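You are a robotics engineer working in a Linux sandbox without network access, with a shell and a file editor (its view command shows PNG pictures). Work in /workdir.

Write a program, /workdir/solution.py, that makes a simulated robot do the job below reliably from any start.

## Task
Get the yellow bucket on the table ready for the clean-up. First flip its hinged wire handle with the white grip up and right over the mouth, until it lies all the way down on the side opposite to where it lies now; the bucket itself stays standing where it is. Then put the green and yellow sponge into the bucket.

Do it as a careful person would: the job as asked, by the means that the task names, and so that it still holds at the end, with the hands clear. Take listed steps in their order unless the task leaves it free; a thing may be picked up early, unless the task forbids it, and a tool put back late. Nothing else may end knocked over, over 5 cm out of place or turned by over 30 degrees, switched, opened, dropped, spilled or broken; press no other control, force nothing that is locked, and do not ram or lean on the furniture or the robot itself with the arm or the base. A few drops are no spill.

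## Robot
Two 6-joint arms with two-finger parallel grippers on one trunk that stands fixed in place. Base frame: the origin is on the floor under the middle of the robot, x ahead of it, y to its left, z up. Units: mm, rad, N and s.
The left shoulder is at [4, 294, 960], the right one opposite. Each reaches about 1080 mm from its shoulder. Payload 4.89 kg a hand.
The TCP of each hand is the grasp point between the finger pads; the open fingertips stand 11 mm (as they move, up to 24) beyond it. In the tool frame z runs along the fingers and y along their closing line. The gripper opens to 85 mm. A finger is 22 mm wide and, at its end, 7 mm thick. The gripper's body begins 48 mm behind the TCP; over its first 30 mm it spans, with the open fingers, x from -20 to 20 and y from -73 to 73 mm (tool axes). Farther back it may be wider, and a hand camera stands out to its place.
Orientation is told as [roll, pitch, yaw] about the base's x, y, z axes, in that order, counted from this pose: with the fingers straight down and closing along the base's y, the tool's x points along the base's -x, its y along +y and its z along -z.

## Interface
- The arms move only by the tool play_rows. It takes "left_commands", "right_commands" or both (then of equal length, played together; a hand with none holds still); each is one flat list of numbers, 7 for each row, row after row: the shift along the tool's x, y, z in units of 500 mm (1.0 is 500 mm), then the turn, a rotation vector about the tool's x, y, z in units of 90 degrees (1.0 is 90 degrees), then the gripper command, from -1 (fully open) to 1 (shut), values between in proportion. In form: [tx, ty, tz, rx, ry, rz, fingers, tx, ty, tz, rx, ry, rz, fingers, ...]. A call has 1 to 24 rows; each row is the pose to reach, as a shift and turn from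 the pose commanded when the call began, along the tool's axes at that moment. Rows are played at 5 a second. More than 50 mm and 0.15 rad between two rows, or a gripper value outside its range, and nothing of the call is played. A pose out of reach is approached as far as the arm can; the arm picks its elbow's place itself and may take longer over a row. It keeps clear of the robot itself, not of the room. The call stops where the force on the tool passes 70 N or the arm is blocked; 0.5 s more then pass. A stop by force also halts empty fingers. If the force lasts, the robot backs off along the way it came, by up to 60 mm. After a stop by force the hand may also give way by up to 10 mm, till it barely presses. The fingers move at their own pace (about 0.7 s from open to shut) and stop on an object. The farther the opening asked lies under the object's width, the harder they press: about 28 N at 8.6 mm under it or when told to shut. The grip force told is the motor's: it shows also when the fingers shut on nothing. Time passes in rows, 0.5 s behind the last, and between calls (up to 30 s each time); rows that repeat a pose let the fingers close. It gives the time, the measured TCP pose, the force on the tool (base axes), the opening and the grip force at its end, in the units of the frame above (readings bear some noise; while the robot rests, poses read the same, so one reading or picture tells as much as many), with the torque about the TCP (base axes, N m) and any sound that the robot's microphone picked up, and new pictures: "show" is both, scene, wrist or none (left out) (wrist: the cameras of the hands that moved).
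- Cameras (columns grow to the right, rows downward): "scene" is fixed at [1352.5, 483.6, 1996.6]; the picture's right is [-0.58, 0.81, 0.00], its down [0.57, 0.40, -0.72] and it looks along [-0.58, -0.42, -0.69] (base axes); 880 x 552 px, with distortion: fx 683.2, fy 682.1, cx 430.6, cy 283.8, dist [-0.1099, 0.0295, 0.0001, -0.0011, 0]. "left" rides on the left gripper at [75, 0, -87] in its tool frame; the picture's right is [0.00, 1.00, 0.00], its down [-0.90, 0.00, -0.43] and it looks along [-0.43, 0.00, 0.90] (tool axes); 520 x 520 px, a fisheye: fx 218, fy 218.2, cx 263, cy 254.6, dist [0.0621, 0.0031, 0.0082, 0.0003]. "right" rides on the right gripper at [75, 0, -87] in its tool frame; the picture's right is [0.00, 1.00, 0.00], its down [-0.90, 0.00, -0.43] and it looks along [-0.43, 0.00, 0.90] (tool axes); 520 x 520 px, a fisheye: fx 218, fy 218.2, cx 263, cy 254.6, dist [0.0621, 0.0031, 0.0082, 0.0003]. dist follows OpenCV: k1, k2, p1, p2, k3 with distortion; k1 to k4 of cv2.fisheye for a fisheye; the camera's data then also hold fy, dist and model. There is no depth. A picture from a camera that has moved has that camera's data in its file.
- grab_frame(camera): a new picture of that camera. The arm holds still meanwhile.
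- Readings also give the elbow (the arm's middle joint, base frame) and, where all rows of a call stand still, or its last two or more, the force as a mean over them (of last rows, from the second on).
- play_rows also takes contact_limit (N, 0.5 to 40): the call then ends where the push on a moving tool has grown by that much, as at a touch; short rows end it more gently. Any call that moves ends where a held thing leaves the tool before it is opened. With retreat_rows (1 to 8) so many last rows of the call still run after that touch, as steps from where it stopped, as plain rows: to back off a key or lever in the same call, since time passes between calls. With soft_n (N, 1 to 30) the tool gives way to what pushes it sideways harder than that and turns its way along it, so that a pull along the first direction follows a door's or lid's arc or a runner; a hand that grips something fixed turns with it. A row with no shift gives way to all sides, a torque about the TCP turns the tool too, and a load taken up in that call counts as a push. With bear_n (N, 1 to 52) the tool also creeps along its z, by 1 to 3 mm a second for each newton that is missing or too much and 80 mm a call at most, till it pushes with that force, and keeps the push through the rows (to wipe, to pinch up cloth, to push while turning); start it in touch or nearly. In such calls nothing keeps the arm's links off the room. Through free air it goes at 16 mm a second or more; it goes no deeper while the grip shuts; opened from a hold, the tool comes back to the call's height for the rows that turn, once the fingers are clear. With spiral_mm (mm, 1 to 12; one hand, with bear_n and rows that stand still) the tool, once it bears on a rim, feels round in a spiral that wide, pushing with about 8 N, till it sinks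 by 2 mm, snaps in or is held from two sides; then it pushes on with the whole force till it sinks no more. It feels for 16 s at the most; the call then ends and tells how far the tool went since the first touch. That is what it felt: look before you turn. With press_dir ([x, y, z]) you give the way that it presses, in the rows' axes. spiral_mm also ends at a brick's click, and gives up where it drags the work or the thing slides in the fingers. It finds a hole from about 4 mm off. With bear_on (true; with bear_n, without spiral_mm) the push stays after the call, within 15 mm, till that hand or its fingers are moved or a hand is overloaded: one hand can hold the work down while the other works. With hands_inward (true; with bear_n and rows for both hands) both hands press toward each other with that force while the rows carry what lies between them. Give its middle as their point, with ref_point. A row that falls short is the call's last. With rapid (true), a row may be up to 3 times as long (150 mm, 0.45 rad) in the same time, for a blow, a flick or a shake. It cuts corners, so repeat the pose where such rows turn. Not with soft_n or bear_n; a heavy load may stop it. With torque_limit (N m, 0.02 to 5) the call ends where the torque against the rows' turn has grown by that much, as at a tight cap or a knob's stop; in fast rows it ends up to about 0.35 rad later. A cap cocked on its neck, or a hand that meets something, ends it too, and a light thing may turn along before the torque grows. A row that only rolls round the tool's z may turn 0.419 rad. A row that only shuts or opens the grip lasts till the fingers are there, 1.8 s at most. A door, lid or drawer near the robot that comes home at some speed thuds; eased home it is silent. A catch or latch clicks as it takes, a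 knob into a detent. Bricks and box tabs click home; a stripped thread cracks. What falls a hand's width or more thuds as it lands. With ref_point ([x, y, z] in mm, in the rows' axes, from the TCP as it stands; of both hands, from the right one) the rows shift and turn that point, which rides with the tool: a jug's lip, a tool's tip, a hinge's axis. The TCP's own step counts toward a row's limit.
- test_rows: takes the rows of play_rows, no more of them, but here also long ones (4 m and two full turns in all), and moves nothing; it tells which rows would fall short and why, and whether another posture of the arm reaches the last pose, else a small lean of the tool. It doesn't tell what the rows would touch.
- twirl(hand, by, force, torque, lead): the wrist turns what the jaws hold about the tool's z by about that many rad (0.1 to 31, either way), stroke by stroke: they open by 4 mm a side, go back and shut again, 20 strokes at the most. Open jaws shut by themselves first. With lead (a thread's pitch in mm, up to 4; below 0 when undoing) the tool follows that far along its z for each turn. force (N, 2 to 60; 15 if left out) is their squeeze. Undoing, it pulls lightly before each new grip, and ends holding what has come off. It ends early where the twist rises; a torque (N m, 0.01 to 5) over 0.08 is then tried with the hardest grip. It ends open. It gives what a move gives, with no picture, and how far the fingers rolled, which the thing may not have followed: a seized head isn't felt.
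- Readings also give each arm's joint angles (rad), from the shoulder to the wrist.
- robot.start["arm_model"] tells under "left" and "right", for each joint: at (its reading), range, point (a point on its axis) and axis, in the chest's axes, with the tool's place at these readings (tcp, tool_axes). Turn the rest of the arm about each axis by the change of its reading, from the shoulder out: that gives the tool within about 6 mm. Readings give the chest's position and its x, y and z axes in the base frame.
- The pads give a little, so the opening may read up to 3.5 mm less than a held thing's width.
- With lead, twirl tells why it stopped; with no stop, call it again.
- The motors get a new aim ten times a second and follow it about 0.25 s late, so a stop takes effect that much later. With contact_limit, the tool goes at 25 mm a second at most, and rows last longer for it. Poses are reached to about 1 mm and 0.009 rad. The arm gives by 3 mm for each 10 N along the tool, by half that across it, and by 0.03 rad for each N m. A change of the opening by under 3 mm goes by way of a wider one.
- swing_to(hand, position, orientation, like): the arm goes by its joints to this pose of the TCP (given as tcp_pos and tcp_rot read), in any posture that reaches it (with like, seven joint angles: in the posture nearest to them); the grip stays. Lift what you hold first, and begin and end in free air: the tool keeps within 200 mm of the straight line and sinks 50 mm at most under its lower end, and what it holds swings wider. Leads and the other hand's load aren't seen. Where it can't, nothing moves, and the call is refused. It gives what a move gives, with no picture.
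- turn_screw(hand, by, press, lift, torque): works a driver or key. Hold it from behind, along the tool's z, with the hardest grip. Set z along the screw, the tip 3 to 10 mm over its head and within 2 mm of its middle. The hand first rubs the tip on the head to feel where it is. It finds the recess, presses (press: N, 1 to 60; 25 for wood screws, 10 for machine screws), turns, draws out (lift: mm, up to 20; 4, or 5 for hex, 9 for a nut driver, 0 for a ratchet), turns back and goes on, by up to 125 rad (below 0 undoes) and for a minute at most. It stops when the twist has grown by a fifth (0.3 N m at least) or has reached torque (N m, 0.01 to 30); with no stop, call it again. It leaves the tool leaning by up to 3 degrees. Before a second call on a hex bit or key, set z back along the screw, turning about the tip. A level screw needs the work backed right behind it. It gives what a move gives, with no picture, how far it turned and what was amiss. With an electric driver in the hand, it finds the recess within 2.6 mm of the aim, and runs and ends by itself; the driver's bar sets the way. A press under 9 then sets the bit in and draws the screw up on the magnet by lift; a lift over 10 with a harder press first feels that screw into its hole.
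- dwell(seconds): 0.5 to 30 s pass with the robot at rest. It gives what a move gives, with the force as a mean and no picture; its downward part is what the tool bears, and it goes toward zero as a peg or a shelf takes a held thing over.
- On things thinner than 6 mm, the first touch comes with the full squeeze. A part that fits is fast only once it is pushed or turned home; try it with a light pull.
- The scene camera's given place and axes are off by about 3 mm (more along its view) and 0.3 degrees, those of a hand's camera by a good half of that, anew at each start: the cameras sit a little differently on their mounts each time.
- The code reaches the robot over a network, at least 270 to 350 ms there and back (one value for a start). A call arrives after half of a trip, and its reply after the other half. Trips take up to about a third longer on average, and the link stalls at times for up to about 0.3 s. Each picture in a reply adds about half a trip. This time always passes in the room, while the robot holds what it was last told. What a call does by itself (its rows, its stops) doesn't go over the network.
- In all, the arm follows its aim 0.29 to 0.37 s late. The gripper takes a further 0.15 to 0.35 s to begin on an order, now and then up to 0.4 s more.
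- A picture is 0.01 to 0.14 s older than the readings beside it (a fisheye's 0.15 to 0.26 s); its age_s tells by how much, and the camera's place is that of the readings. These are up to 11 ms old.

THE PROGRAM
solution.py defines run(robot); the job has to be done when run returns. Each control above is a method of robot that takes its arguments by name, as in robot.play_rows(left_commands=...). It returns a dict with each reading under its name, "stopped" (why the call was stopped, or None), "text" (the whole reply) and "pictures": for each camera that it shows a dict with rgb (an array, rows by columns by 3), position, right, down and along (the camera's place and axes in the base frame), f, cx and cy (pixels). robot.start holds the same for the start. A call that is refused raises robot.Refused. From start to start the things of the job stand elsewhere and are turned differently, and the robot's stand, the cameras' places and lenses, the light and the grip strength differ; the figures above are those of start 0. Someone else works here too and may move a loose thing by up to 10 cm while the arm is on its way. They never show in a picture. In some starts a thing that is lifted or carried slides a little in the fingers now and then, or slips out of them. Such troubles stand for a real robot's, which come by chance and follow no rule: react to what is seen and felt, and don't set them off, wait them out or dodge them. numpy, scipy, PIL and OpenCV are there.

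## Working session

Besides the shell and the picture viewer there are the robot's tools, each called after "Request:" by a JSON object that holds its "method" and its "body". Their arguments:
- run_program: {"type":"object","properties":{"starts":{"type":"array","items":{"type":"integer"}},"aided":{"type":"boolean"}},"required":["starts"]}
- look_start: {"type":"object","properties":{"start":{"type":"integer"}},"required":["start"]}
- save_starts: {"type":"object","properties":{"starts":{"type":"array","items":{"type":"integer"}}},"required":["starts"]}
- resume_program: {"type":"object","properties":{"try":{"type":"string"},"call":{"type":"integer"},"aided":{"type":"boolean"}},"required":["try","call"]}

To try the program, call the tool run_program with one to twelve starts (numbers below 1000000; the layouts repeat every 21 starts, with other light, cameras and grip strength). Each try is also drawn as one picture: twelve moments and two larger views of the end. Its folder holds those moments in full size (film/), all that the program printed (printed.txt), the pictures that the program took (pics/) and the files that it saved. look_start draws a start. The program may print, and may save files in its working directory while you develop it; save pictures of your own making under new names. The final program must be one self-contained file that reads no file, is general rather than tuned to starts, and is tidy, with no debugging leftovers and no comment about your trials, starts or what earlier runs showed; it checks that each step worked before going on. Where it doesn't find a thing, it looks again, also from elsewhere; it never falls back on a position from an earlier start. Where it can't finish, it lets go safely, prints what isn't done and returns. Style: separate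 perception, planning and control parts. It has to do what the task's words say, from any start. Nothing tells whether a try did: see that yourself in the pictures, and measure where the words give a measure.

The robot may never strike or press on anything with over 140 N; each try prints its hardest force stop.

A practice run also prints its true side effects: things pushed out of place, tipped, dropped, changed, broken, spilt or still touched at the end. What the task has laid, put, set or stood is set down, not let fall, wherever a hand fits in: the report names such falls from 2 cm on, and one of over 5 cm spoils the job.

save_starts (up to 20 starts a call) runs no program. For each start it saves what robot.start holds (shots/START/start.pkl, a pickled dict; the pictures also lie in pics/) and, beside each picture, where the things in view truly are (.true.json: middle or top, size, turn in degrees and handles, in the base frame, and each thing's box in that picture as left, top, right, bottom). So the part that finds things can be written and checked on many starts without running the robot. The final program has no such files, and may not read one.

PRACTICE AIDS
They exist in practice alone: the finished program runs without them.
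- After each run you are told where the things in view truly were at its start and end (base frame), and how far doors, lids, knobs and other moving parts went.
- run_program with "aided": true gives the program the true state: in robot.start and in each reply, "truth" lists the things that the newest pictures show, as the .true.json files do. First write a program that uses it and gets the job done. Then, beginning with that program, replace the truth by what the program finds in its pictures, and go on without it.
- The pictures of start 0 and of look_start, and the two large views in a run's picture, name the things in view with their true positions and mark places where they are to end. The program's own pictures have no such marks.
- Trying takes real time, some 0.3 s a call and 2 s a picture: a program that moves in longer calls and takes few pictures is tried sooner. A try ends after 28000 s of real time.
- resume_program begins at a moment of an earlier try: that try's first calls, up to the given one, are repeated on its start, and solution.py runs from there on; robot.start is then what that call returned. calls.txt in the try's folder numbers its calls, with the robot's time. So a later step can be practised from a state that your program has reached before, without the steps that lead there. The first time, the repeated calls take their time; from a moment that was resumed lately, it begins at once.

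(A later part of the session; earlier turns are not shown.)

Request:
{"method": "run_program", "body": {"starts": [15,10,9,14,11,7], "aided": true}}

```text
start 15: the program ran to its end; ended at 77 s after 29 calls; force stops 0; side effects: none; picture: runs/035_start15/film.png
truly, at the start (base frame, mm): bucket handle middle [1099.0, -349.0, 1018.0], turned to 93.0 degrees (shut 93.0, open -93.0); sponge middle [448.0, 104.0, 796.0]; bucket middle [1025.0, -240.0, 912.0], turned 34.0 degrees
truly, at the end (base frame, mm): bucket handle middle [951.0, -120.0, 1018.0], turned to -93.0 degrees (shut 93.0, open -93.0); sponge middle [448.0, 104.0, 796.0]; bucket middle [1021.0, -233.0, 912.0], turned 32.0 degrees
truly, parts that move: bucket handle turns from 93 (shut) to -93 (open) degrees: 93 at the start, -93 to 93 on the way, -93 at the end
flip right 0.8 868 bucket error [-1.   1.3 -0.8]
[(93, [0, 0, 0]), (-65, [-3, 8, 0]), (-93, [-4, 7, 0])]
done

start 10: the program ran to its end; ended at 90 s after 33 calls; force stops 0; side effects: none; picture: runs/035_start10/film.png
truly, at the start (base frame, mm): bucket handle middle [999.0, -33.0, 1018.0], turned to 93.0 degrees (shut 93.0, open -93.0); sponge middle [590.0, 24.0, 796.0]; bucket middle [893.0, -113.0, 912.0], turned 127.0 degrees
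truly, at the end (base frame, mm): bucket handle middle [786.0, -199.0, 1018.0], turned to -93.0 degrees (shut 93.0, open -93.0); sponge middle [590.0, 24.0, 796.0]; bucket middle [889.0, -116.0, 912.0], turned 129.0 degrees; bamboo swirl stick middle [752.0, 111.0, 782.0], turned -42.0 degrees
truly, parts that move: bucket handle turns from 93 (shut) to -93 (open) degrees: 93 at the start, -93 to 93 on the way, -93 at the end
flip left 0.8 868 bucket error [-0.5 -0.4 -1.5]
[(93, [0, 0, 0]), (-66, [-4, -4, 0]), (-93, [-4, -3, 0])]
done

start 9: the program ran to its end; ended at 113 s after 44 calls; force stops 0; side effects: none; picture: runs/035_start9/film.png
truly, at the start (base frame, mm): bucket handle middle [1031.0, -46.0, 1018.0], turned to 93.0 degrees (shut 93.0, open -93.0); sponge middle [578.0, 87.0, 796.0]; bucket middle [931.0, -134.0, 912.0], turned 131.0 degrees
truly, at the end (base frame, mm): bucket handle middle [832.0, -240.0, 1018.0], turned to -93.0 degrees (shut 93.0, open -93.0); sponge middle [578.0, 87.0, 796.0]; bucket middle [924.0, -144.0, 912.0], turned 136.0 degrees
truly, parts that move: bucket handle turns from 93 (shut) to -93 (open) degrees: 93 at the start, -93 to 93 on the way, -93 at the end
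flip left 0.8 879 bucket error [0.9 0.4 0.7]
[(93, [0, 0, 0]), (-61, [-7, -11, 0]), (-93, [-7, -10, 0])]
Setback: the bucket is not seen where it was.
done

start 14: the program ran to its end; ended at 100 s after 41 calls; force stops 0; side effects: bucket was pushed out of place; picture: runs/035_start14/film.png
truly, at the start (base frame, mm): bucket handle middle [845.0, -315.0, 1018.0], turned to 93.0 degrees (shut 93.0, open -93.0); sponge middle [552.0, 173.0, 796.0]; bucket middle [938.0, -221.0, 912.0], turned -45.0 degrees
truly, at the end (base frame, mm): bucket handle middle [860.0, -244.0, 1018.0], turned to 93.0 degrees (shut 93.0, open -93.0); sponge middle [552.0, 173.0, 796.0]; bucket middle [985.0, -202.0, 912.0], turned -71.0 degrees
truly, parts that move: bucket handle turns from 93 (shut) to -93 (open) degrees: 93 at the start, 33.8 to 93 on the way, 93 at the end
flip right 1.0 871 bucket error [ 0.9 -0.1  0.6]
[(93, [0, 0, 0]), (93, [47, 19, 0]), (93, [47, 19, 0])]
Setback: the bucket is not seen where it was.
Setback: no arm gets to the handle.
not done too many tries

start 11: the program ran to its end; ended at 75 s after 29 calls; force stops 0; side effects: none; picture: runs/035_start11/film.png
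truly, at the start (base frame, mm): bucket handle middle [1012.0, -288.0, 1018.0], turned to 93.0 degrees (shut 93.0, open -93.0); sponge middle [653.0, 227.0, 796.0]; bucket middle [991.0, -157.0, 912.0], turned 9.0 degrees
truly, at the end (base frame, mm): bucket handle middle [971.0, -25.0, 1018.0], turned to -93.0 degrees (shut 93.0, open -93.0); sponge middle [653.0, 227.0, 796.0]; bucket middle [991.0, -156.0, 912.0], turned 9.0 degrees
truly, parts that move: bucket handle turns from 93 (shut) to -93 (open) degrees: 93 at the start, -93 to 93 on the way, -93 at the end
flip right 0.0 8 bucket error [ 1.5 -1.3 -0.3]
[(93, [0, 0, 0]), (-93, [0, 1, 0]), (-93, [0, 1, 0])]
done

start 7: the program ran to its end; ended at 54 s after 23 calls; force stops 0; side effects: none; picture: runs/035_start7/film.png
truly, at the start (base frame, mm): bucket handle middle [1002.0, -362.0, 1018.0], turned to 93.0 degrees (shut 93.0, open -93.0); sponge middle [646.0, -31.0, 796.0]; bucket middle [904.0, -273.0, 912.0], turned 47.0 degrees
truly, at the end (base frame, mm): bucket handle middle [802.0, -179.0, 1018.0], turned to -93.0 degrees (shut 93.0, open -93.0); sponge middle [646.0, -31.0, 796.0]; bucket middle [899.0, -269.0, 912.0], turned 47.0 degrees
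truly, parts that move: bucket handle turns from 93 (shut) to -93 (open) degrees: 93 at the start, -93 to 93 on the way, -93 at the end
flip right 0.6 869 bucket error [ 1.2 -0.7 -0.9]
[(93, [0, 0, 0]), (-59, [-3, 6, 0]), (-93, [-5, 4, 0])]
done
```

```bash
cd /workdir; ls dev; cat dev/build.sh; wc -l dev/p*.py; cat dev/p3b_flip.py
```

```text
base.py
build.sh
common.py
exp1.py
exp2.py
exp3.py
exp4.py
exp5.py
exp6.py
exp7.py
exp8.py
faultmap.py
faults.py
feas.py
log.py
mkfault.py
mont.py
p0_head.py
p1_shapes.py
p2_percept.py
p2b_handle.py
p2c_sponge.py
p3a_arm.py
p3a_arm_v3.bak
p3b_flip.py
p3b_flip_v3.bak
p3c_route.py
p3d_sponge.py
p4_control.py
p5_job.py
short.py
solution_v1.py
solution_v2.py
solution_v3.py
t1.py
t2.py
t3.py
t4.py
t5.py
t6.py
t7.py
t8.py
t9.py
t_b.py
t_flip.py
t_h.py
t_h2.py
t_h3.py
t_in.py
t_in2.py
t_in3.py
t_low.py
t_map.py
t_mc.py
t_mv.py
t_route.py
t_short.py
t_sp.py
tools.py
v1.py
v2.py
x1.py
x2.py
cd /workdir/dev; cat p0_head.py p1_shapes.py p2_percept.py p2b_handle.py p2c_sponge.py > ../solution.py; printf '\n\n' >> ../solution.py
cat p3a_arm.py p3b_flip.py p3c_route.py p3d_sponge.py p4_control.py p5_job.py "$@" >> ../solution.py
   72 dev/p0_head.py
  121 dev/p1_shapes.py
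  156 dev/p2_percept.py
   37 dev/p2b_handle.py
  121 dev/p2c_sponge.py
   84 dev/p3a_arm.py
  190 dev/p3b_flip.py
  106 dev/p3c_route.py
  159 dev/p3d_sponge.py
   97 dev/p4_control.py
  308 dev/p5_job.py
 1451 total
def shortfall(value, least, enough):
    """A cost that is endless under `least` and fades from 1 to nothing at `enough`."""
    return np.where(value < least, np.inf, np.clip((enough - value) / (enough - least), 0, 1) ** 2)


def hand_cost(position, axes, gap, bucket, caution=1, pad_room=3):
    """How badly the hand at these poses crowds the bucket."""
    hand = hand_balls(gap)
    room = (bucket.distance(carry(position, axes, hand[:, :3])) - hand[:, 3]) / caution
    pads, rest = room[..., :PAD_BALLS].min(-1), room[..., PAD_BALLS:].min(-1)
    return shortfall(pads, pad_room, pad_room + 5) + shortfall(rest, 6, 20)


def arm_cost(arm, position, axes, bucket):
    """Joint angles for tool poses, and how badly they strain the reach or crowd bucket and table."""
    joints, reach = arm.solve(position, axes)
    middles, radii = arm.balls(joints)
    to_bucket = (bucket.distance(middles) - radii).min(-1)
    to_table = (middles[..., 2] - radii).min(-1) - bucket.table_z
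    return joints, (2 * shortfall(reach, 5, 50) + shortfall(arm.freedom(joints), 0, 30)
                    + shortfall(to_bucket, 8, 40) + shortfall(to_table, 60, 130))


@dataclass
class Flip:
    """Tool poses with gaps: from the standoff into the fork's place, along the arc, and out again."""
    arm: Arm
    enter: list
    arc: list
    leave: list
    cost: float
    fork: object = None


@dataclass(frozen=True)
class Fork:
    """The hand as a loose fork round one end of the grip.

    The lower finger carries the handle, and nothing is clamped. A stance is the fork's turn against
    the handle: inward (from along the grip to straight at it), roll (about the grip) and skew (about
    the radius). A loaded pad that slides toward the hinge would drag the light bucket, so the pad
    stays just outside the rim till the handle is nearly upright, and only then goes deeper.
    """
    end: int  # which end of the grip it takes
    face: int  # which way the camera faces
    side: int  # on which side the handle starts
    along: float = 0.0  # how far round toward the hinge it sits

    GAP, STANDOFF, PLAY, PAD_ROOM = 62.0, 55.0, 8.0, 3.0
    CROWN = np.radians(42.0)  # within this of upright, either finger may have to bear the handle
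    LEAVING = np.radians([25.0, 95.0])  # how far past upright the handle may be left
    STANCES = [np.radians(np.arange(*r)) for r in ((-24, 85, 12), (-48, 49, 12), (-48, 49, 12))]
    PAD_CORNERS = np.array(list(itertools.product((-PAD_HALF, PAD_HALF), (-PAD_HALF, PAD_HALF), (0, PAD_THICKNESS))))

    def seat(self, angle):
        """The circle that the pad keeps outside of, the pad's x, the rod over it (from x, to x, radius),
        and how far the fork is shifted from the finger that lifts (1) to the one that lowers (0)."""
        deep = np.interp(self.side * angle, np.radians([-70, -40, 5, 25]), [0, 1, 1, 0])
        radius = (1 - deep) * (RIM_RADIUS + (4.5 if angle > 0 else 10)) + deep * (HANDLE_RADIUS - 11)
        x = 8 * deep - GRIP_HALF + 8
        lifting = np.interp(self.side * angle, np.radians([-45, 20]), [0, 1])
        return radius, x, (2 - GRIP_HALF, x + PAD_HALF, GRIP_RADIUS), lifting

    def on_handle(self, angle, stances):
        """The TCP's position and axes in the handle's frame."""
        inward, roll, skew = np.moveaxis(stances, -1, 0)
        turn = Rotation.from_euler("XYZ", np.stack([roll, skew, -inward], -1)).as_matrix()
        forward, sideways, closing = np.moveaxis(turn, -1, 0)
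        radius, x, (rod_from, rod_to, rod_radius), lifting = self.seat(angle)
        places = []
        for finger in (-1, 1):
            outward = finger * closing
            corners = self.PAD_CORNERS @ np.stack([forward, sideways, outward], -2)
            y = (np.sqrt(radius ** 2 - (x + corners[..., 0]) ** 2) - corners[..., 1]).max(-1)
            slope = np.minimum(outward[..., 0] * (x - rod_from), outward[..., 0] * (x - rod_to))
            z = (rod_radius + self.PLAY - slope - outward[..., 1] * (y - HANDLE_RADIUS)) / outward[..., 2]
            pad = np.stack([np.full_like(y, x), y, z], -1)
            places.append(pad - self.GAP / 2 * outward - (fingertip(self.GAP) - PAD_HALF) * forward)
        share = lifting if self.end == self.side else 1 - lifting
        position = (1 - share) * places[0] + share * places[1]
        swing = frame(UP, level(self.along))
        return position @ swing.T, swing @ frame(forward, self.face * sideways)

    def pose(self, bucket, angle, stances, back=0.0):
        position, axes = self.on_handle(angle, stances)
        handle = bucket.handle_axes(angle, self.end)
        return bucket.hinge + (position - back * axes[..., 2]) @ handle.T, handle @ axes

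    def cost(self, bucket, angle, stances, back=0.0):
        """How badly stances fit the handle and the bucket, whichever arm takes them."""
        position, axes = self.on_handle(angle, stances)
        hand = hand_balls(self.GAP)
        room = distance_to_handle(carry(position - back * axes[..., 2], axes, hand[:, :3])) - hand[:, 3]
        slant = abs(stances[..., 1:])
        both_bear = (abs(angle) > self.CROWN) | (slant < np.radians([13, 25])).all(-1)
        return (shortfall(room.min(-1), 0, 5) + np.where(both_bear, 0.5 * dot(slant, slant), np.inf)
                + hand_cost(*self.pose(bucket, angle, stances, back), self.GAP, bucket, pad_room=self.PAD_ROOM))


class WireFork(Fork):
    """The fork round the wire, for a grip that is out of reach.

    The wire runs so close by the rim that the lifting pad has to graze it; the other pad stays clear.
    """
    GAP, PLAY, PAD_ROOM = 56.0, 6.0, -3.0
    LEAVING = np.radians([25.0, 45.0])
    STANCES = [np.radians(np.arange(*r)) for r in ((18, 91, 12), (-24, 25, 12), (-36, 37, 12))]

    def seat(self, angle):
        radius = np.interp(self.side * angle, np.radians([5, 25]), [HANDLE_RADIUS - 13, RIM_RADIUS])
        return radius, 0.0, (-PAD_HALF, PAD_HALF, WIRE_RADIUS), 1.0


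def cheapest_tracks(costs, joints, shape):
    """Dynamic programming through stages of a grid, stepping to neighbours only.

    Gives for each stage the least cost of ending at each cell, and the cell before it.
    """
    cells = np.stack(np.unravel_index(np.arange(np.prod(shape)), shape), -1)
    steps = np.array(list(itertools.product((-1, 0, 1), repeat=len(shape))))
    near = np.ravel_multi_index(np.moveaxis(cells[:, None] + steps, -1, 0), shape, mode="clip")
    totals, before = [costs[0]], [None]
    for stage in range(1, len(costs)):
        move = joints[stage][:, None] - joints[stage - 1][near]
        through = totals[-1][near] + np.where(abs(move).max(-1) < 0.7, dot(move, move), np.inf)
        totals.append(through.min(1) + costs[stage])
        before.append(near[np.arange(len(near)), through.argmin(1)])
    return totals, before


def backtrack(before, stage, cell):
    """The cells, from the first stage on, of the track that ends at this one."""
    track = [cell]
    for back in before[stage:0:-1]:
        track.insert(0, back[track[0]])
    return track


def fork_flips(arms, fork, bucket, start, goal):
    """Yields for each arm the best way, if any, in which this fork leads the handle toward the goal.

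    Past upright the handle may be left to swing down by itself; such a way costs more than any whole one.
    """
    angles = np.linspace(start, goal, max(2, int(round(abs(goal - start) / np.radians(12.4))) + 1))
    stances = np.stack(grid(*fork.STANCES), -1)
    fits = [fork.cost(bucket, a, stances) for a in angles]
    for arm in arms:
        joints, strains = zip(*[arm_cost(arm, *fork.pose(bucket, a, stances), bucket) for a in angles])

        def passage(angle):
            return sum(fork.cost(bucket, angle, stances, back) / 2
                       + arm_cost(arm, *fork.pose(bucket, angle, stances, back), bucket)[1] / 2
                       for back in (0.3 * fork.STANDOFF, fork.STANDOFF))

        costs = np.array(fits) + np.array(strains)
        costs[0] = 2 * costs[0] + passage(start)
        totals, before = cheapest_tracks(costs, joints, [len(s) for s in fork.STANCES])
        for last in range(len(angles) - 1, 0, -1):
            if not (fork.LEAVING[0] < angles[last] * np.sign(goal) < fork.LEAVING[1] and totals[last].min() < np.inf):
                continue
            total = totals[last] + costs[last] + passage(angles[last])
            if total.min() < np.inf:
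                track = backtrack(before, last, total.argmin())
                cost = total.min() + 1000 * abs(goal - angles[last])
                yield trace_flip(arm, fork, bucket, angles[:last + 1], stances[track], cost)
                break


def plan_flips(arms, bucket, start, goal):
    """Yields ways to flip the handle, best first: by the grip, then by the wire ever nearer to the hinge."""
    for kind, along in ((Fork, 0.0), (WireFork, 0.6), (WireFork, 0.8), (WireFork, 1.0)):
        forks = [kind(end, face, np.sign(start - goal), along) for end in (-1, 1) for face in (-1, 1)]
        flips = [flip for fork in forks for flip in fork_flips(arms, fork, bucket, start, goal)]
        yield from sorted(flips, key=lambda flip: flip.cost)


def trace_flip(arm, fork, bucket, angles, stances, cost):
    """The poses of a flip, at three to a stage."""
    def waypoint(angle, stance, back=0.0):
        return (*fork.pose(bucket, angle, stance, back), fork.GAP)

    stages = np.arange(len(angles))
    fine = np.linspace(0, stages[-1], 3 * stages[-1] + 1)
    arc = [waypoint(np.interp(s, stages, angles), np.array([np.interp(s, stages, c) for c in stances.T]))
           for s in fine]
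    backs = np.linspace(fork.STANDOFF, 0, 6)
    return Flip(arm, [waypoint(angles[0], stances[0], b) for b in backs], arc[1:],
                [waypoint(angles[-1], stances[-1], b) for b in backs[-2::-1]], cost, fork)
```

```bash
cd /workdir; cat dev/p0_head.py dev/p1_shapes.py dev/p3a_arm.py
```

```text
"""Flip the yellow bucket's handle to its other side, then put the sponge into the bucket.

Parts: shapes of the things, perception, planning, control, and the job that joins them.
Lengths are in mm and angles in rad, in the robot's base frame unless a name says otherwise.
"""
import itertools
from dataclasses import dataclass, replace

import cv2
import numpy as np
from scipy.ndimage import gaussian_filter1d, map_coordinates
from scipy.optimize import least_squares
from scipy.spatial.transform import Rotation

UP = np.array([0.0, 0.0, 1.0])
SIDES = ("left", "right")


class Trouble(Exception):
    """A step cannot be finished."""


# ----------------------------------------------------------------------------- geometry

def dot(a, b):
    return np.einsum("...i,...i->...", a, b)


def norm(v):
    return np.sqrt(dot(v, v))


def unit(v):
    return v / norm(v)[..., None]


def wrap(angle):
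    return (angle + np.pi) % (2 * np.pi) - np.pi


def level(angle):
    """The horizontal unit vector with this bearing."""
    return np.stack([np.cos(angle), np.sin(angle), np.zeros_like(angle)], -1)


def bearing(v):
    return np.arctan2(v[..., 1], v[..., 0])


def frame(z, x):
    """The rotation matrix with this z axis whose x axis is as near as can be to x."""
    z, x = np.broadcast_arrays(unit(z), x)
    x = unit(x - dot(x, z)[..., None] * z)
    return np.stack([x, np.cross(z, x), z], -1)


def carry(position, axes, points):
    """Points (..., n, 3) given in a frame, in the base frame."""
    return position[..., None, :] + points @ np.swapaxes(axes, -1, -2)


def segment_distance(points, a, b):
    span = b - a
    share = np.clip(dot(points - a, span) / (dot(span, span) + 1e-9), 0, 1)
    return norm(points - a - share[..., None] * span)


def grid(*values):
    """All combinations of the values, as one flat array for each of them."""
    return [v.ravel() for v in np.meshgrid(*values, indexing="ij")]


# ----------------------------------------------------------------------------- shapes

RIM_RADIUS, SPOUT_BULGE, SPOUT_SPREAD = 140.0, 9.2, np.radians(15.5)
RIM_RINGS, WALL_RINGS = ((137.0, 0.0), (RIM_RADIUS, -8.0)), ((132.0, -12.0), (103.0, -262.0))  # radius, height
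BUCKET_HEIGHT, BUCKET_DEPTH, FLOOR_RADIUS = 265.0, 260.0, 101.0
HINGE_DROP, HANDLE_RADIUS, HANDLE_STOP = 20.0, 146.5, np.radians(93.0)
GRIP_HALF, GRIP_RADIUS, WIRE_RADIUS = 44.0, 10.0, 3.0
SPONGE_SIZE, GREEN_LAYER = np.array([92.0, 62.0, 32.0]), 8.0
RESTING_FACES = Rotation.from_rotvec(np.pi / 2 * np.array([[0, 0, 0], [2, 0, 0], [1, 0, 0], [0, 1, 0]])).as_matrix()
MAX_GAP, PAD_HALF, PAD_THICKNESS = 85.0, 11.0, 7.0
CAMERA_PLACE, CAMERA_TILT = np.array([75.0, 0.0, -87.0]), np.arcsin(0.43)


def spout_bulge(off_spout):
    """How far the rim stands out of its circle at this angle from the spout."""
    return SPOUT_BULGE * np.exp(-(wrap(off_spout) / SPOUT_SPREAD) ** 2)


def wall_tables():
    """Look-up tables: the distance from the bucket's round section by radius and height,
    and how far spout and hinge lugs stand out of it by the cosine of the angle from the spout."""
    strokes = (((0, -263), (101, -263), 3), ((102, -262), (129, -12), 3),
               ((129, -52), (133, -10), 4), ((131, -5), (135, -7), 5))
    cells = np.stack(np.meshgrid(np.arange(400), np.arange(-400, 300), indexing="ij"), -1)
    section = np.min([segment_distance(cells, np.array(a), np.array(b)) - half for a, b, half in strokes], 0)
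    cosine = np.linspace(-1, 1, 1001)
    return section, spout_bulge(np.arccos(cosine)) + 6 * np.exp(-(cosine / 0.15) ** 2)


SECTION, BULGES = wall_tables()


@dataclass(frozen=True)
class Bucket:
    """An upright bucket. The handle's angle counts from upright, positive away from the spout."""
    top: np.ndarray
    spout: float

    @property
    def hinge(self):
        return self.top - HINGE_DROP * UP

    @property
    def table_z(self):
        return self.top[2] - BUCKET_HEIGHT

    @property
    def floor_z(self):
        return self.top[2] - BUCKET_DEPTH

    def handle_axes(self, angle, end=1):
        """The handle's frame: x along the hinge (one way or the other), y from the hinge to the grip."""
        angle = np.asarray(angle, float)[..., None]
        out = np.cos(angle) * UP - np.sin(angle) * level(self.spout)
        along = np.broadcast_to(end * level(self.spout - np.pi / 2), out.shape)
        return np.stack([along, out, np.cross(along, out)], -1)

    def distance(self, points):
        """Distance of points from the bucket's wall and floor, inside or outside."""
        d = points - self.top
        radius, height = np.sqrt(d[..., 0] ** 2 + d[..., 1] ** 2) + 1e-6, d[..., 2]
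        cosine = d @ level(self.spout) / radius
        radius = radius - BULGES[((cosine + 1) * 500 + 0.5).astype(int)] * np.clip(1 + height / 60, 0, 1)
        return SECTION[np.clip(radius + 0.5, 0, 399).astype(int), np.clip(height + 400.5, 0, 699).astype(int)]

    def handle_distance(self, points, angle):
        return distance_to_handle((points - self.hinge) @ self.handle_axes(angle))


def distance_to_handle(points):
    """Distance from the grip and the wire of points given in the handle's frame."""
    end = np.array([GRIP_HALF - 4, 0.0, 0.0])
    middle = np.array([0.0, HANDLE_RADIUS, 0.0])
    grip = segment_distance(points, middle - end, middle + end) - GRIP_RADIUS
    x, y, z = np.moveaxis(points, -1, 0)
    wire = np.hypot(np.hypot(np.hypot(x, np.maximum(y, 0)) - HANDLE_RADIUS, z), np.minimum(y, 0)) - WIRE_RADIUS
    return np.minimum(grip, wire)


@dataclass(frozen=True)
class Sponge:
    """The sponge's middle and its axes: along its length, along its width, out of its green face."""
    middle: np.ndarray
    axes: np.ndarray

    @property
    def upright_axis(self):
        return int(np.argmax(abs(self.axes[2])))

    def corners(self):
        signs = np.array(list(itertools.product((-0.5, 0.5), repeat=3)))
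        return carry(self.middle, self.axes, signs * SPONGE_SIZE)

    def moved(self, position, axes):
        """This sponge, given in a frame, in the base frame."""
        return Sponge(position + axes @ self.middle, axes @ self.axes)

    def relative_to(self, position, axes):
        return Sponge((self.middle - position) @ axes, axes.T @ self.axes)


def fingertip(gap):
    """How far the fingertips stand beyond the TCP."""
    return 24.0 - 13.0 * (gap / MAX_GAP) ** 2.5


PAD_BALLS = 24


def hand_balls(gap):
    """Balls (x, y, z, radius in the tool's frame) that fill the hand; the pads' come first."""
    tip, pad = fingertip(gap), gap / 2 + PAD_THICKNESS / 2
    pads = [(x, y, tip - back, PAD_THICKNESS / 2)
            for y in (-pad, pad) for x in (-8, 0, 8) for back in (3, 12, 22, 33)]
    links = [(0, s * y, tip - back, radius) for s in (-1, 1) for y, back, radius in (
        (pad + 7, 42, 14), (pad + 18, 46, 13), (pad / 2 + 37, 68, 15), (pad / 4 + 48, 90, 16))]
    body = [(0, -20, -68, 22), (0, 20, -68, 22), (0, 0, -120, 44), (0, 0, -160, 42), (0, 0, -200, 42),
            (-40, 0, -96, 27), (52, 0, -106, 12), (80, 0, -94, 22)]
    return np.array(pads + links + body, float)


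# ----------------------------------------------------------------------------- planning

class Arm:
    """Closed-form kinematics of one arm; the left one is the mirror image of the right one."""
    FOREARM_RADIUS, WRIST_RADIUS = 64.0, 54.0
    BEND_RANGE = (0.25, 2.57)  # between a straight wrist and the fingers meeting the forearm
    PARKED = np.array([-0.35, -0.2, 1.0, 0.8, np.pi / 2, 0.0])

    def __init__(self, start, side):
        model = start["arm_model"][side]
        points, axes = np.array(model["point"]), np.array(model["axis"])
        self.side = side
        self.mirror = np.array([1.0, np.sign(axes[0, 2]), 1.0])
        self.base = np.array(start["chest position"]) + points[0]
        self.low, self.high = np.delete(model["range"], 2, axis=0).T
        self.low[4], self.high[4] = self.BEND_RANGE
        self.low[2] = -np.inf  # a stretched elbow is told by the reach
        self.upper = norm(np.cross(points[3] - points[1], axes[1]))
        self.fore = norm(np.cross(points[4] - points[3], axes[1]))
        self.offsets = np.abs((points[[1, 4, 5]] - points[0]) @ axes[1])
        self.wrist = abs((points[6] - points[5]) @ axes[5])
        self.tool = norm(np.cross(model["tcp"] - points[5], axes[5]))
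        self.parked_twin = np.array([self.base, *self.chain(self.PARKED)[:2]]) * [1, -1, 1]

    def solve(self, position, axes):
        """Joint angles for tool poses, and how much reach is left there (below 0: out of reach)."""
        x, z = axes[..., 0] * self.mirror, axes[..., 2] * self.mirror
        d = (position - self.base) * self.mirror - self.tool * z
        pan = bearing(d) - np.arcsin(np.minimum(self.offsets[2] / np.hypot(d[..., 0], d[..., 1]), 1))
        ahead, across = level(pan), level(pan + np.pi / 2)
        bend = np.arccos(np.clip(dot(z, across), -1, 1))
        pitch = np.arctan2(-dot(z, ahead), -z[..., 2])
        link = np.cos(pitch)[..., None] * ahead - np.sin(pitch)[..., None] * UP
        a, b = dot(d - self.wrist * link, ahead), d[..., 2] - self.wrist * link[..., 2]
        cosine = (a * a + b * b - self.upper ** 2 - self.fore ** 2) / (2 * self.upper * self.fore)
        elbow = np.arccos(np.clip(cosine, -1, 1))
        lift = np.arctan2(a, b) - np.arctan2(self.fore * np.sin(elbow), self.upper + self.fore * np.cos(elbow))
        middle = (self.low[3] + self.high[3]) / 2
        nod = wrap(lift + elbow - pitch - middle) + middle
        roll = np.arctan2(dot(x, np.cross(link, z)), -dot(x, link))
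        return np.stack([pan, lift, elbow, nod, bend, roll], -1), self.upper + self.fore - np.hypot(a, b)

    def chain(self, joints):
        """Shoulder, elbow and the three wrist points, then the TCP's position and axes."""
        pan, lift, elbow, nod, bend, roll = np.moveaxis(np.asarray(joints)[..., None], -2, 0)
        ahead, across = level(pan[..., 0]), level(pan[..., 0] + np.pi / 2)

        def leaning(angle):
            return np.sin(angle) * ahead + np.cos(angle) * UP

        pitch = lift + elbow - nod
        link = leaning(pitch + np.pi / 2)
        z = np.cos(bend) * across - np.sin(bend) * leaning(pitch)
        x = np.sin(roll) * np.cross(link, z) - np.cos(roll) * link
        knee = self.upper * leaning(lift) + self.offsets[1] * across
        first = knee + self.fore * leaning(lift + elbow)
        second = first + (self.offsets[2] - self.offsets[1]) * across
        third = second + self.wrist * link
        points = [self.offsets[0] * across, knee, first, second, third, third + self.tool * z]
        return (*[self.base + p * self.mirror for p in points], frame(z * self.mirror, x * self.mirror))

    def pose(self, joints):
        return self.chain(joints)[-2:]

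    def balls(self, joints):
        """Middles and radii of balls that fill the arm from the elbow to the wrist."""
        _, knee, first, second, third, _, axes = self.chain(joints)
        forearm = [knee + (first - knee) * s for s in (0, 0.25, 0.5, 0.7, 0.85, 1)]
        wrist = [first + (second - first) * s for s in (-0.15, 0.33, 0.67, 1)]
        wrist += [second + (third - second) * s for s in (-0.15, 0.33, 0.67)]
        radii = [self.FOREARM_RADIUS] * len(forearm) + [self.WRIST_RADIUS] * len(wrist) + [46.0, 46.0]
        return np.stack(forearm + wrist + [third, third - 20 * axes[..., 2]], -2), np.array(radii)

    def freedom(self, joints):
        """The room (about mm) left to the joints' ends, from the hand's camera to the forearm,
        and from the wrist to the shoulder and upper arm of the other arm when that is parked."""
        _, knee, first, second, third, position, axes = self.chain(joints)
        ends = np.minimum(joints - self.low, self.high - joints).min(-1)
        camera = segment_distance(position + axes @ CAMERA_PLACE, knee, first)
        twin = np.min([segment_distance(point, a, b) for point in (first, second, third)
                       for a, b in zip(self.parked_twin, self.parked_twin[1:])], 0)
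        return np.min([200 * ends - 8, camera - 75, twin - 165], 0)
```

```bash
cd /workdir; cat dev/p3c_route.py dev/p3d_sponge.py
```

```text
@dataclass
class Surroundings:
    """What a travelling arm has to keep clear of; clutter is the height allowed for things on the table."""
    bucket: Bucket
    handle_angles: list
    other_arm: tuple
    clutter: float


def body_balls(arm, joints, gap, load=None):
    """Middles and radii of the balls of arm, hand and the sponge held (given in the tool's frame)."""
    hand = hand_balls(gap)
    if load is not None:
        hand = np.vstack([hand, np.c_[load.corners(), np.full(8, 2.0)]])
    middles, radii = arm.balls(joints)
    return (np.concatenate([middles, carry(*arm.pose(joints), hand[:, :3])], -2),
            np.concatenate([radii, hand[:, 3]]))


def travel_room(arm, joints, gap, around, load=None):
    """For each posture, the least room that is left to each kind of obstacle."""
    middles, radii = body_balls(arm, joints, gap, load)
    bucket, (others, other_radii) = around.bucket, around.other_arm
    to_handle = np.min([bucket.handle_distance(middles, angle) for angle in around.handle_angles], 0)
    to_bucket = np.minimum(bucket.distance(middles), to_handle)
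    to_clutter = middles[..., 2] - bucket.table_z - around.clutter
    to_mast = np.hypot(middles[..., 0] + 30, middles[..., 1]) - 130
    to_other = (norm(middles[..., None, :] - others) - other_radii).min(-1) - 20
    rooms = [(d - radii).min(-1) for d in (to_bucket, to_clutter, to_mast, to_other)]
    return np.stack(rooms + [arm.freedom(joints) + 30], -1)


def joint_line(arm, a, b, pace):
    """Postures from a (left out) to b, so close that the tool steps `pace` mm at most."""
    shares = np.linspace(0, 1, 200)
    position, axes = arm.pose(a + np.outer(shares, b - a))
    turn = Rotation.from_matrix(np.swapaxes(axes[:-1], -1, -2) @ axes[1:]).magnitude()
    effort = np.maximum(norm(np.diff(position, axis=0)) / pace, turn / 0.12) + 1e-6
    effort = np.r_[0, np.cumsum(np.maximum(effort, abs(b - a).max() / 200 / 0.2))]
    marks = np.linspace(0, effort[-1], int(np.ceil(effort[-1])) + 1)[1:]
    return a + np.outer(np.interp(marks, effort, shares), b - a)


def raised_postures(arm, joints, bucket):
    """This posture and others above it; where the reach is short, the hand leans outward."""
    position, axes = arm.pose(joints)
    inward, aside = level(bearing(arm.base - position)), level(bearing(position - bucket.top))
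    steps = [(up, 0, 0) for up in (60, 140, 210, 280, 350)] + [(60, 0, 70), (140, 0, 70)]
    steps += [(up, back, away) for up, back in ((120, 100), (250, 50), (250, 200), (400, 100), (400, 300))
              for away in (0, 70)]
    leaning = Rotation.from_rotvec(np.outer([0, 0.2, 0.4, 0.6], np.cross(UP, inward))).as_matrix() @ axes
    postures = [joints]
    for shift in np.array(steps) @ [UP, inward, aside]:
        options, reach = arm.solve(position + shift, leaning)
        postures += list(options[reach > 10][:1])
    return postures


def plan_route(arm, start, goal, gap, around, load=None):
    """The poses of a clear way between two postures, by way of raised ones if need be; or None.

    A load keeps near the straight line between the ends, and so over the table.
    """
    room = travel_room(arm, np.array([start, goal]), gap, around, load)
    wanted = np.minimum(np.minimum(0.7 * room, room - 3), 30)

    def clear(line, least):
        in_range = ((line > arm.low - 0.03) & (line < arm.high + 0.03)).all()
        return in_range and (travel_room(arm, line, gap, around, load) >= least).all()

    exits = [q for q in raised_postures(arm, start, around.bucket) if clear(joint_line(arm, start, q, 15), wanted[0])]
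    entries = [q for q in raised_postures(arm, goal, around.bucket) if clear(joint_line(arm, q, goal, 15), wanted[1])]
    ways = np.array([[start, a, b, goal] for a in exits for b in entries]).reshape(-1, 4, 6)
    costs = norm(np.diff(ways, axis=1)).sum(1)
    if load is not None:
        ground = arm.pose(ways)[0][..., :2]
        costs += segment_distance(ground, ground[:, :1], ground[:, 3:]).max(1) / 30
    for way in ways[np.argsort(costs)]:
        if clear(joint_line(arm, way[1], way[2], 25), 30):
            lines = [joint_line(arm, a, b, 42) for a, b in zip(way, way[1:]) if norm(a - b) > 1e-6]
            return [(*arm.pose(q), gap) for line in lines for q in line]
    return None


def plan_looks(arms, bucket, target, radius, direction, rolls):
    """For each arm that has one, best first, a posture that shows a ball to the hand's camera.

    The fingers point at the ball, which keeps them out of its picture, from as near to `direction` as can be.
    """
    tilt, azimuth, distance, roll = grid(np.radians([1, 7, 14, 22, 30, 40, 52, 64, 76]),
                                         np.radians(np.arange(0, 360, 20)), np.array([2.0, 2.3, 2.8]), rolls)
    looks = []
    for arm in arms:
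        ahead = bearing(target - arm.base)
        outward = np.sin(tilt)[:, None] * level(ahead + azimuth) + np.outer(np.cos(tilt), UP)
        axes = frame(-outward, np.cross(outward, level(ahead + np.pi / 2)))
        axes = axes @ Rotation.from_rotvec(np.outer(roll, UP)).as_matrix()
        position = target + (distance * radius)[:, None] * outward - axes @ CAMERA_PLACE
        joints, cost = arm_cost(arm, position, axes, bucket)
        cost += hand_cost(position, axes, MAX_GAP, bucket, 6) + shortfall(position[:, 2] - bucket.table_z, 170, 200)
        cost += 6 * norm(outward - unit(direction)) + distance + 0.1 * abs(roll)
        if np.isfinite(cost.min()):
            looks.append((cost.min(), arm, joints[cost.argmin()]))
    return [look[1:] for look in sorted(looks, key=lambda look: look[0])]


HOVER_HEIGHT, SQUEEZE = 145.0, 0.58


def above(position, bucket):
    """The place over this one from which the fingers clear a sponge that stands on the table."""
    return position * [1, 1, 0] + (bucket.table_z + HOVER_HEIGHT) * UP


@dataclass
class Pick:
    """A grasp: the pose, the gap that squeezes the sponge, and the sponge in the tool's frame."""
    arm: Arm
    position: np.ndarray
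    axes: np.ndarray
    gap: float
    load: Sponge
    cost: float

    def miss(self, sponge):
        """By what shift and turn a sponge lies off the one that this grasp is for; None if on another face."""
        meant = self.load.moved(self.position, self.axes)
        if meant.upright_axis != sponge.upright_axis:
            return None
        flat = (sponge.upright_axis + 1) % 3
        turn = wrap(2 * (bearing(sponge.axes[:, flat]) - bearing(meant.axes[:, flat]))) / 2
        return sponge.middle - meant.middle, turn

    def fits(self, sponge, shift, turn):
        miss = None if sponge is None else self.miss(sponge)
        return miss is not None and norm(miss[0]) < shift and abs(miss[1]) < turn

    def adjusted(self, sponge):
        """The same grasp on a sponge that lies a little differently."""
        axes = Rotation.from_rotvec(self.miss(sponge)[1] * UP).as_matrix() @ self.axes
        return replace(self, position=sponge.middle - axes @ self.load.middle, axes=axes)


def table_work_cost(arm, position, axes, bucket):
    """How badly coming straight down to these tool poses strains the arm or crowds other things.

    A hand that leans is best laid back toward the robot, over the table's near edge.
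    """
    path = np.linspace(position, above(position, bucket), 3)
    path_axes = np.broadcast_to(axes, (3, *axes.shape))
    cost = (arm_cost(arm, path, path_axes, bucket)[1] + 2 * hand_cost(path, path_axes, MAX_GAP, bucket, 2)).max(0)
    lean = axes[..., 2] * [1, 1, 0]
    return cost + norm(lean) - dot(lean, level(bearing(position)))


def plan_picks(arms, sponge, bucket):
    """Grasps at an end of the sponge, best first: from above if it stands, else with the hand leaning back."""
    upright = sponge.upright_axis
    leans, across, along = ([0.0], 2, 1) if upright == 0 else (np.radians([45, 35, 25]), 3 - upright, 0)
    gap = SQUEEZE * SPONGE_SIZE[across]
    picks = []
    for arm, lean, sign in itertools.product(arms, leans, (-1, 1)):
        ahead = level(bearing(sign * sponge.axes[:, along]))
        axes = frame(np.sin(lean) * ahead - np.cos(lean) * UP, ahead)
        pad = sponge.middle + (SPONGE_SIZE[upright] / 2 - PAD_HALF) * UP
        if lean:
            pad = pad - (SPONGE_SIZE[along] / 2 - 20) * ahead
        position = pad - (fingertip(gap) - PAD_HALF) * axes[:, 2]
        cost = table_work_cost(arm, position[None], axes[None], bucket)[0] + 2 * abs(lean - leans[0])
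        if np.isfinite(cost):
            picks.append(Pick(arm, position, axes, gap, sponge.relative_to(position, axes), cost))
    return sorted(picks, key=lambda pick: pick.cost)


def plan_standing(pick, place, bucket):
    """The tool pose that stands the sponge, held by this grasp, on its free end at a place; or None."""
    free_end = np.sign(pick.load.middle @ pick.load.axes[:, 0])
    turns = np.radians(np.arange(0, 360, 15))
    stood = frame(level(turns), -free_end * UP)
    axes = stood @ pick.load.axes.T
    position = np.r_[place[:2], bucket.table_z + SPONGE_SIZE[0] / 2] - axes @ pick.load.middle
    roll = pick.arm.solve(position, axes)[0] - pick.arm.solve(pick.position, pick.axes)[0]
    cost = table_work_cost(pick.arm, position, axes, bucket) + 0.1 * norm(roll)
    return (position[cost.argmin()], axes[cost.argmin()]) if np.isfinite(cost.min()) else None


@dataclass
class Lowering:
    """Tool poses from over the bucket's mouth down to where the sponge is let go, and its height there.

    The last step is straight down, so that the opened fingers can leave the sponge without brushing it.
    """
    arm: Arm
    poses: list
    height: float
    cost: float

    RELEASE_GAP, LAST_STEP = 66.0, 40.0
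    LOAD = Sponge((SPONGE_SIZE[0] / 2 - 2 * PAD_HALF + fingertip(SQUEEZE * SPONGE_SIZE[2])) * UP, np.eye(3)[[1, 2, 0]])


def plan_lowering(arm, bucket):
    """The way into the bucket that stands the sponge on its floor, or most nearly; None if there is none."""
    end_heights = np.array([40, 28, 18, 11, 5, 0])
    heights = np.r_[305:99:-34, end_heights + Lowering.LAST_STEP]
    options = (np.radians(np.arange(-12, 61, 6)), np.arange(-96, 49, 12.0), np.arange(-24, 25, 12.0))
    pitch, forward, sideways = grid(*options)
    d = bucket.top - arm.base
    ahead = level(bearing(d) - arm.mirror[1] * np.arcsin(arm.offsets[2] / np.hypot(d[0], d[1])))
    place = np.outer(forward, ahead) + np.outer(sideways, np.cross(UP, ahead))
    ways = []
    for roll in np.radians([0, -60, 60, -120, 120, -160, 160]):
        axes = frame(np.outer(np.sin(pitch), ahead) - np.outer(np.cos(pitch), UP), -ahead)
        axes = axes @ Rotation.from_rotvec(roll * UP).as_matrix()
        corners = carry(place, axes, Lowering.LOAD.corners())
        on_floor = bucket.top + place - np.outer(BUCKET_DEPTH + corners[..., 2].min(-1), UP)
        spread = np.hypot(corners[..., 0], corners[..., 1]).max(-1)
        tipping = abs((axes @ Lowering.LOAD.axes)[:, 2, 1:]) @ (SPONGE_SIZE[0] / SPONGE_SIZE[1:])

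        def joints_and_cost(height):
            position = on_floor + height * UP
            joints, cost = arm_cost(arm, position, axes, bucket)
            gap = Lowering.RELEASE_GAP if height <= end_heights[0] + Lowering.LAST_STEP else SPONGE_SIZE[2]
            cost += hand_cost(position, axes, gap, bucket, 1.5)
            return joints, cost + shortfall(FLOOR_RADIUS + height / 15 - spread, 8, 30)

        joints, costs = zip(*map(joints_and_cost, heights))
        totals, before = cheapest_tracks([c / 3 for c in costs], joints, [len(o) for o in options])
        for stage, end in enumerate(end_heights, len(heights) - len(end_heights)):
            total = totals[stage] + 1.5 * joints_and_cost(end)[1] + end / 4 + 4 * tipping ** 2
            if np.isfinite(total.min()):
                track = backtrack(before, stage, total.argmin())
                stops = [*zip(heights, track), (end, track[-1])]
                ways.append(Lowering(arm, [(on_floor[c] + h * UP, axes[c]) for h, c in stops], end, total.min()))
    return min(ways, key=lambda way: way.cost, default=None)


def plan_sponge_moves(arms, sponge, bucket, bare):
    """Yields grasps, best first, each with its sequel: a Lowering, or the tool pose that stands the sponge up.

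    The hand reaches the bucket's floor only with the sponge hanging lengthwise from it. So a sponge that
    lies is first stood on its end, best at a bare place, where an arm that gets into the bucket can take it.
    """
    lowerings = sorted(filter(None, (plan_lowering(arm, bucket) for arm in arms)), key=lambda way: way.cost)
    lowerings = [way for way in lowerings if way.height <= max(lowerings[0].height, 12)]
    if not lowerings:
        return
    for way in lowerings if sponge.upright_axis == 0 else []:
        over = way.arm.solve(*way.poses[0])[0]
        picks = plan_picks([way.arm], sponge, bucket)
        picks.sort(key=lambda pick: pick.cost + 0.2 * norm(way.arm.solve(pick.position, pick.axes)[0] - over))
        yield from ((pick, way) for pick in picks)
    here = np.r_[sponge.middle[:2], bucket.table_z]
    places = np.vstack([bare, here])
    grasps = places + (SPONGE_SIZE[0] / 2 + Lowering.LOAD.middle[2]) * UP
    strain = np.min([table_work_cost(way.arm, grasps, frame(-UP, -places), bucket) + way.cost / 20
                     for way in lowerings], 0)
    costs = 4 * strain + np.r_[norm(bare - here) / 60, 2.5]
    picks = plan_picks(arms, sponge, bucket)
    for k, pick in itertools.product(np.argsort(costs)[:np.isfinite(costs).sum()], picks):
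        pose = plan_standing(pick, places[k], bucket)
        if pose and plan_picks([way.arm for way in lowerings], pick.load.moved(*pose), bucket):
            yield pick, pose
```

```bash
cd /workdir; cat dev/p4_control.py
```

```text
# ----------------------------------------------------------------------------- control

def straight(start, goal, step):
    """Waypoints (position, axes, gap) on the line from one waypoint to another."""
    turn = Rotation.from_matrix(start[1].T @ goal[1]).as_rotvec()
    count = int(np.ceil(max(norm(goal[0] - start[0]) / step, norm(turn) / 0.12, 1)))
    return [(start[0] + s * (goal[0] - start[0]), start[1] @ Rotation.from_rotvec(s * turn).as_matrix(), goal[2])
            for s in np.arange(1, count + 1) / count]


def take_view(robot, camera):
    return View(robot.grab_frame(camera=camera)["pictures"][camera])


class Hand:
    """Moves one hand through waypoints (position, axes, gap) and keeps its readings."""
    ROWS, LONGEST_STEP = 24, 48.0

    def __init__(self, robot, side):
        self.robot, self.side = robot, side
        self.arm = Arm(robot.start, side)
        self.reading = robot.start
        self.aim = (*self.pose, MAX_GAP)

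    def read(self, name):
        return np.array(self.reading[f"{self.side}_{name}"], float)

    @property
    def pose(self):
        turn = Rotation.from_euler("xyz", self.read("tcp_rot")).as_matrix()
        return self.read("tcp_pos"), turn @ np.diag([-1.0, 1.0, -1.0])

    @property
    def joints(self):
        return self.arm.solve(*self.pose)[0]

    @property
    def holding(self):
        return self.read("finger_force") > 2

    def view(self):
        return take_view(self.robot, self.side)

    def rows(self, waypoints):
        position, axes, _ = self.aim
        rows = [np.r_[(p - position) @ axes / 500, Rotation.from_matrix(axes.T @ r).as_rotvec() / (np.pi / 2),
                      np.clip(1 - 2 * gap / MAX_GAP, -1, 1)] for p, r, gap in waypoints]
        return {f"{self.side}_commands": np.concatenate(rows).tolist()}

    def follow(self, waypoints, **options):
        """Plays the waypoints. Gives None if the last was reached, else what went wrong."""
        steps = []
        for waypoint in waypoints:
            steps += straight(steps[-1] if steps else self.aim, waypoint, self.LONGEST_STEP)
        calls = -(-len(steps) // self.ROWS)
        for call in range(calls):
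            part = steps[call * len(steps) // calls:(call + 1) * len(steps) // calls]
            try:
                self.reading = self.robot.play_rows(**self.rows(part), **options)
            except self.robot.Refused as refusal:
                return str(refusal)
            position, axes = self.pose
            astray = Rotation.from_matrix(axes.T @ part[-1][1]).magnitude()
            missed = norm(position - part[-1][0]) > 12 or astray > 0.06
            if self.reading["stopped"] or missed:
                self.aim = (position, axes, part[-1][2])
                return self.reading["stopped"] or "the arm fell short of its aim"
            self.aim = part[-1]
        return None

    def go(self, waypoints, **options):
        """Plays the waypoints and comes to rest at the last."""
        failure = self.follow(waypoints + waypoints[-1:], **options)
        if failure:
            raise Trouble(f"{self.side} hand: {failure}")

    def shift(self, by):
        position, axes, gap = self.aim
        self.go(straight(self.aim, (position + by, axes, gap), 25))

    def rise_to(self, height):
        if height > self.aim[0][2] + 2:
            self.shift((height - self.aim[0][2]) * UP)

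    def back_off(self, distance):
        self.shift(-distance * self.aim[1][:, 2])

    def set_gap(self, gap):
        self.go([(*self.aim[:2], gap)])

    def set_down(self, position, axes):
        """Lowers what is held to about this pose, till it is felt to bear. Gives whether it was."""
        gap = self.aim[2]
        self.go(straight(self.aim, (position + 30 * UP, axes, gap), 25))
        return self.follow([(position - 15 * UP, axes, gap)], contact_limit=3) is not None
```

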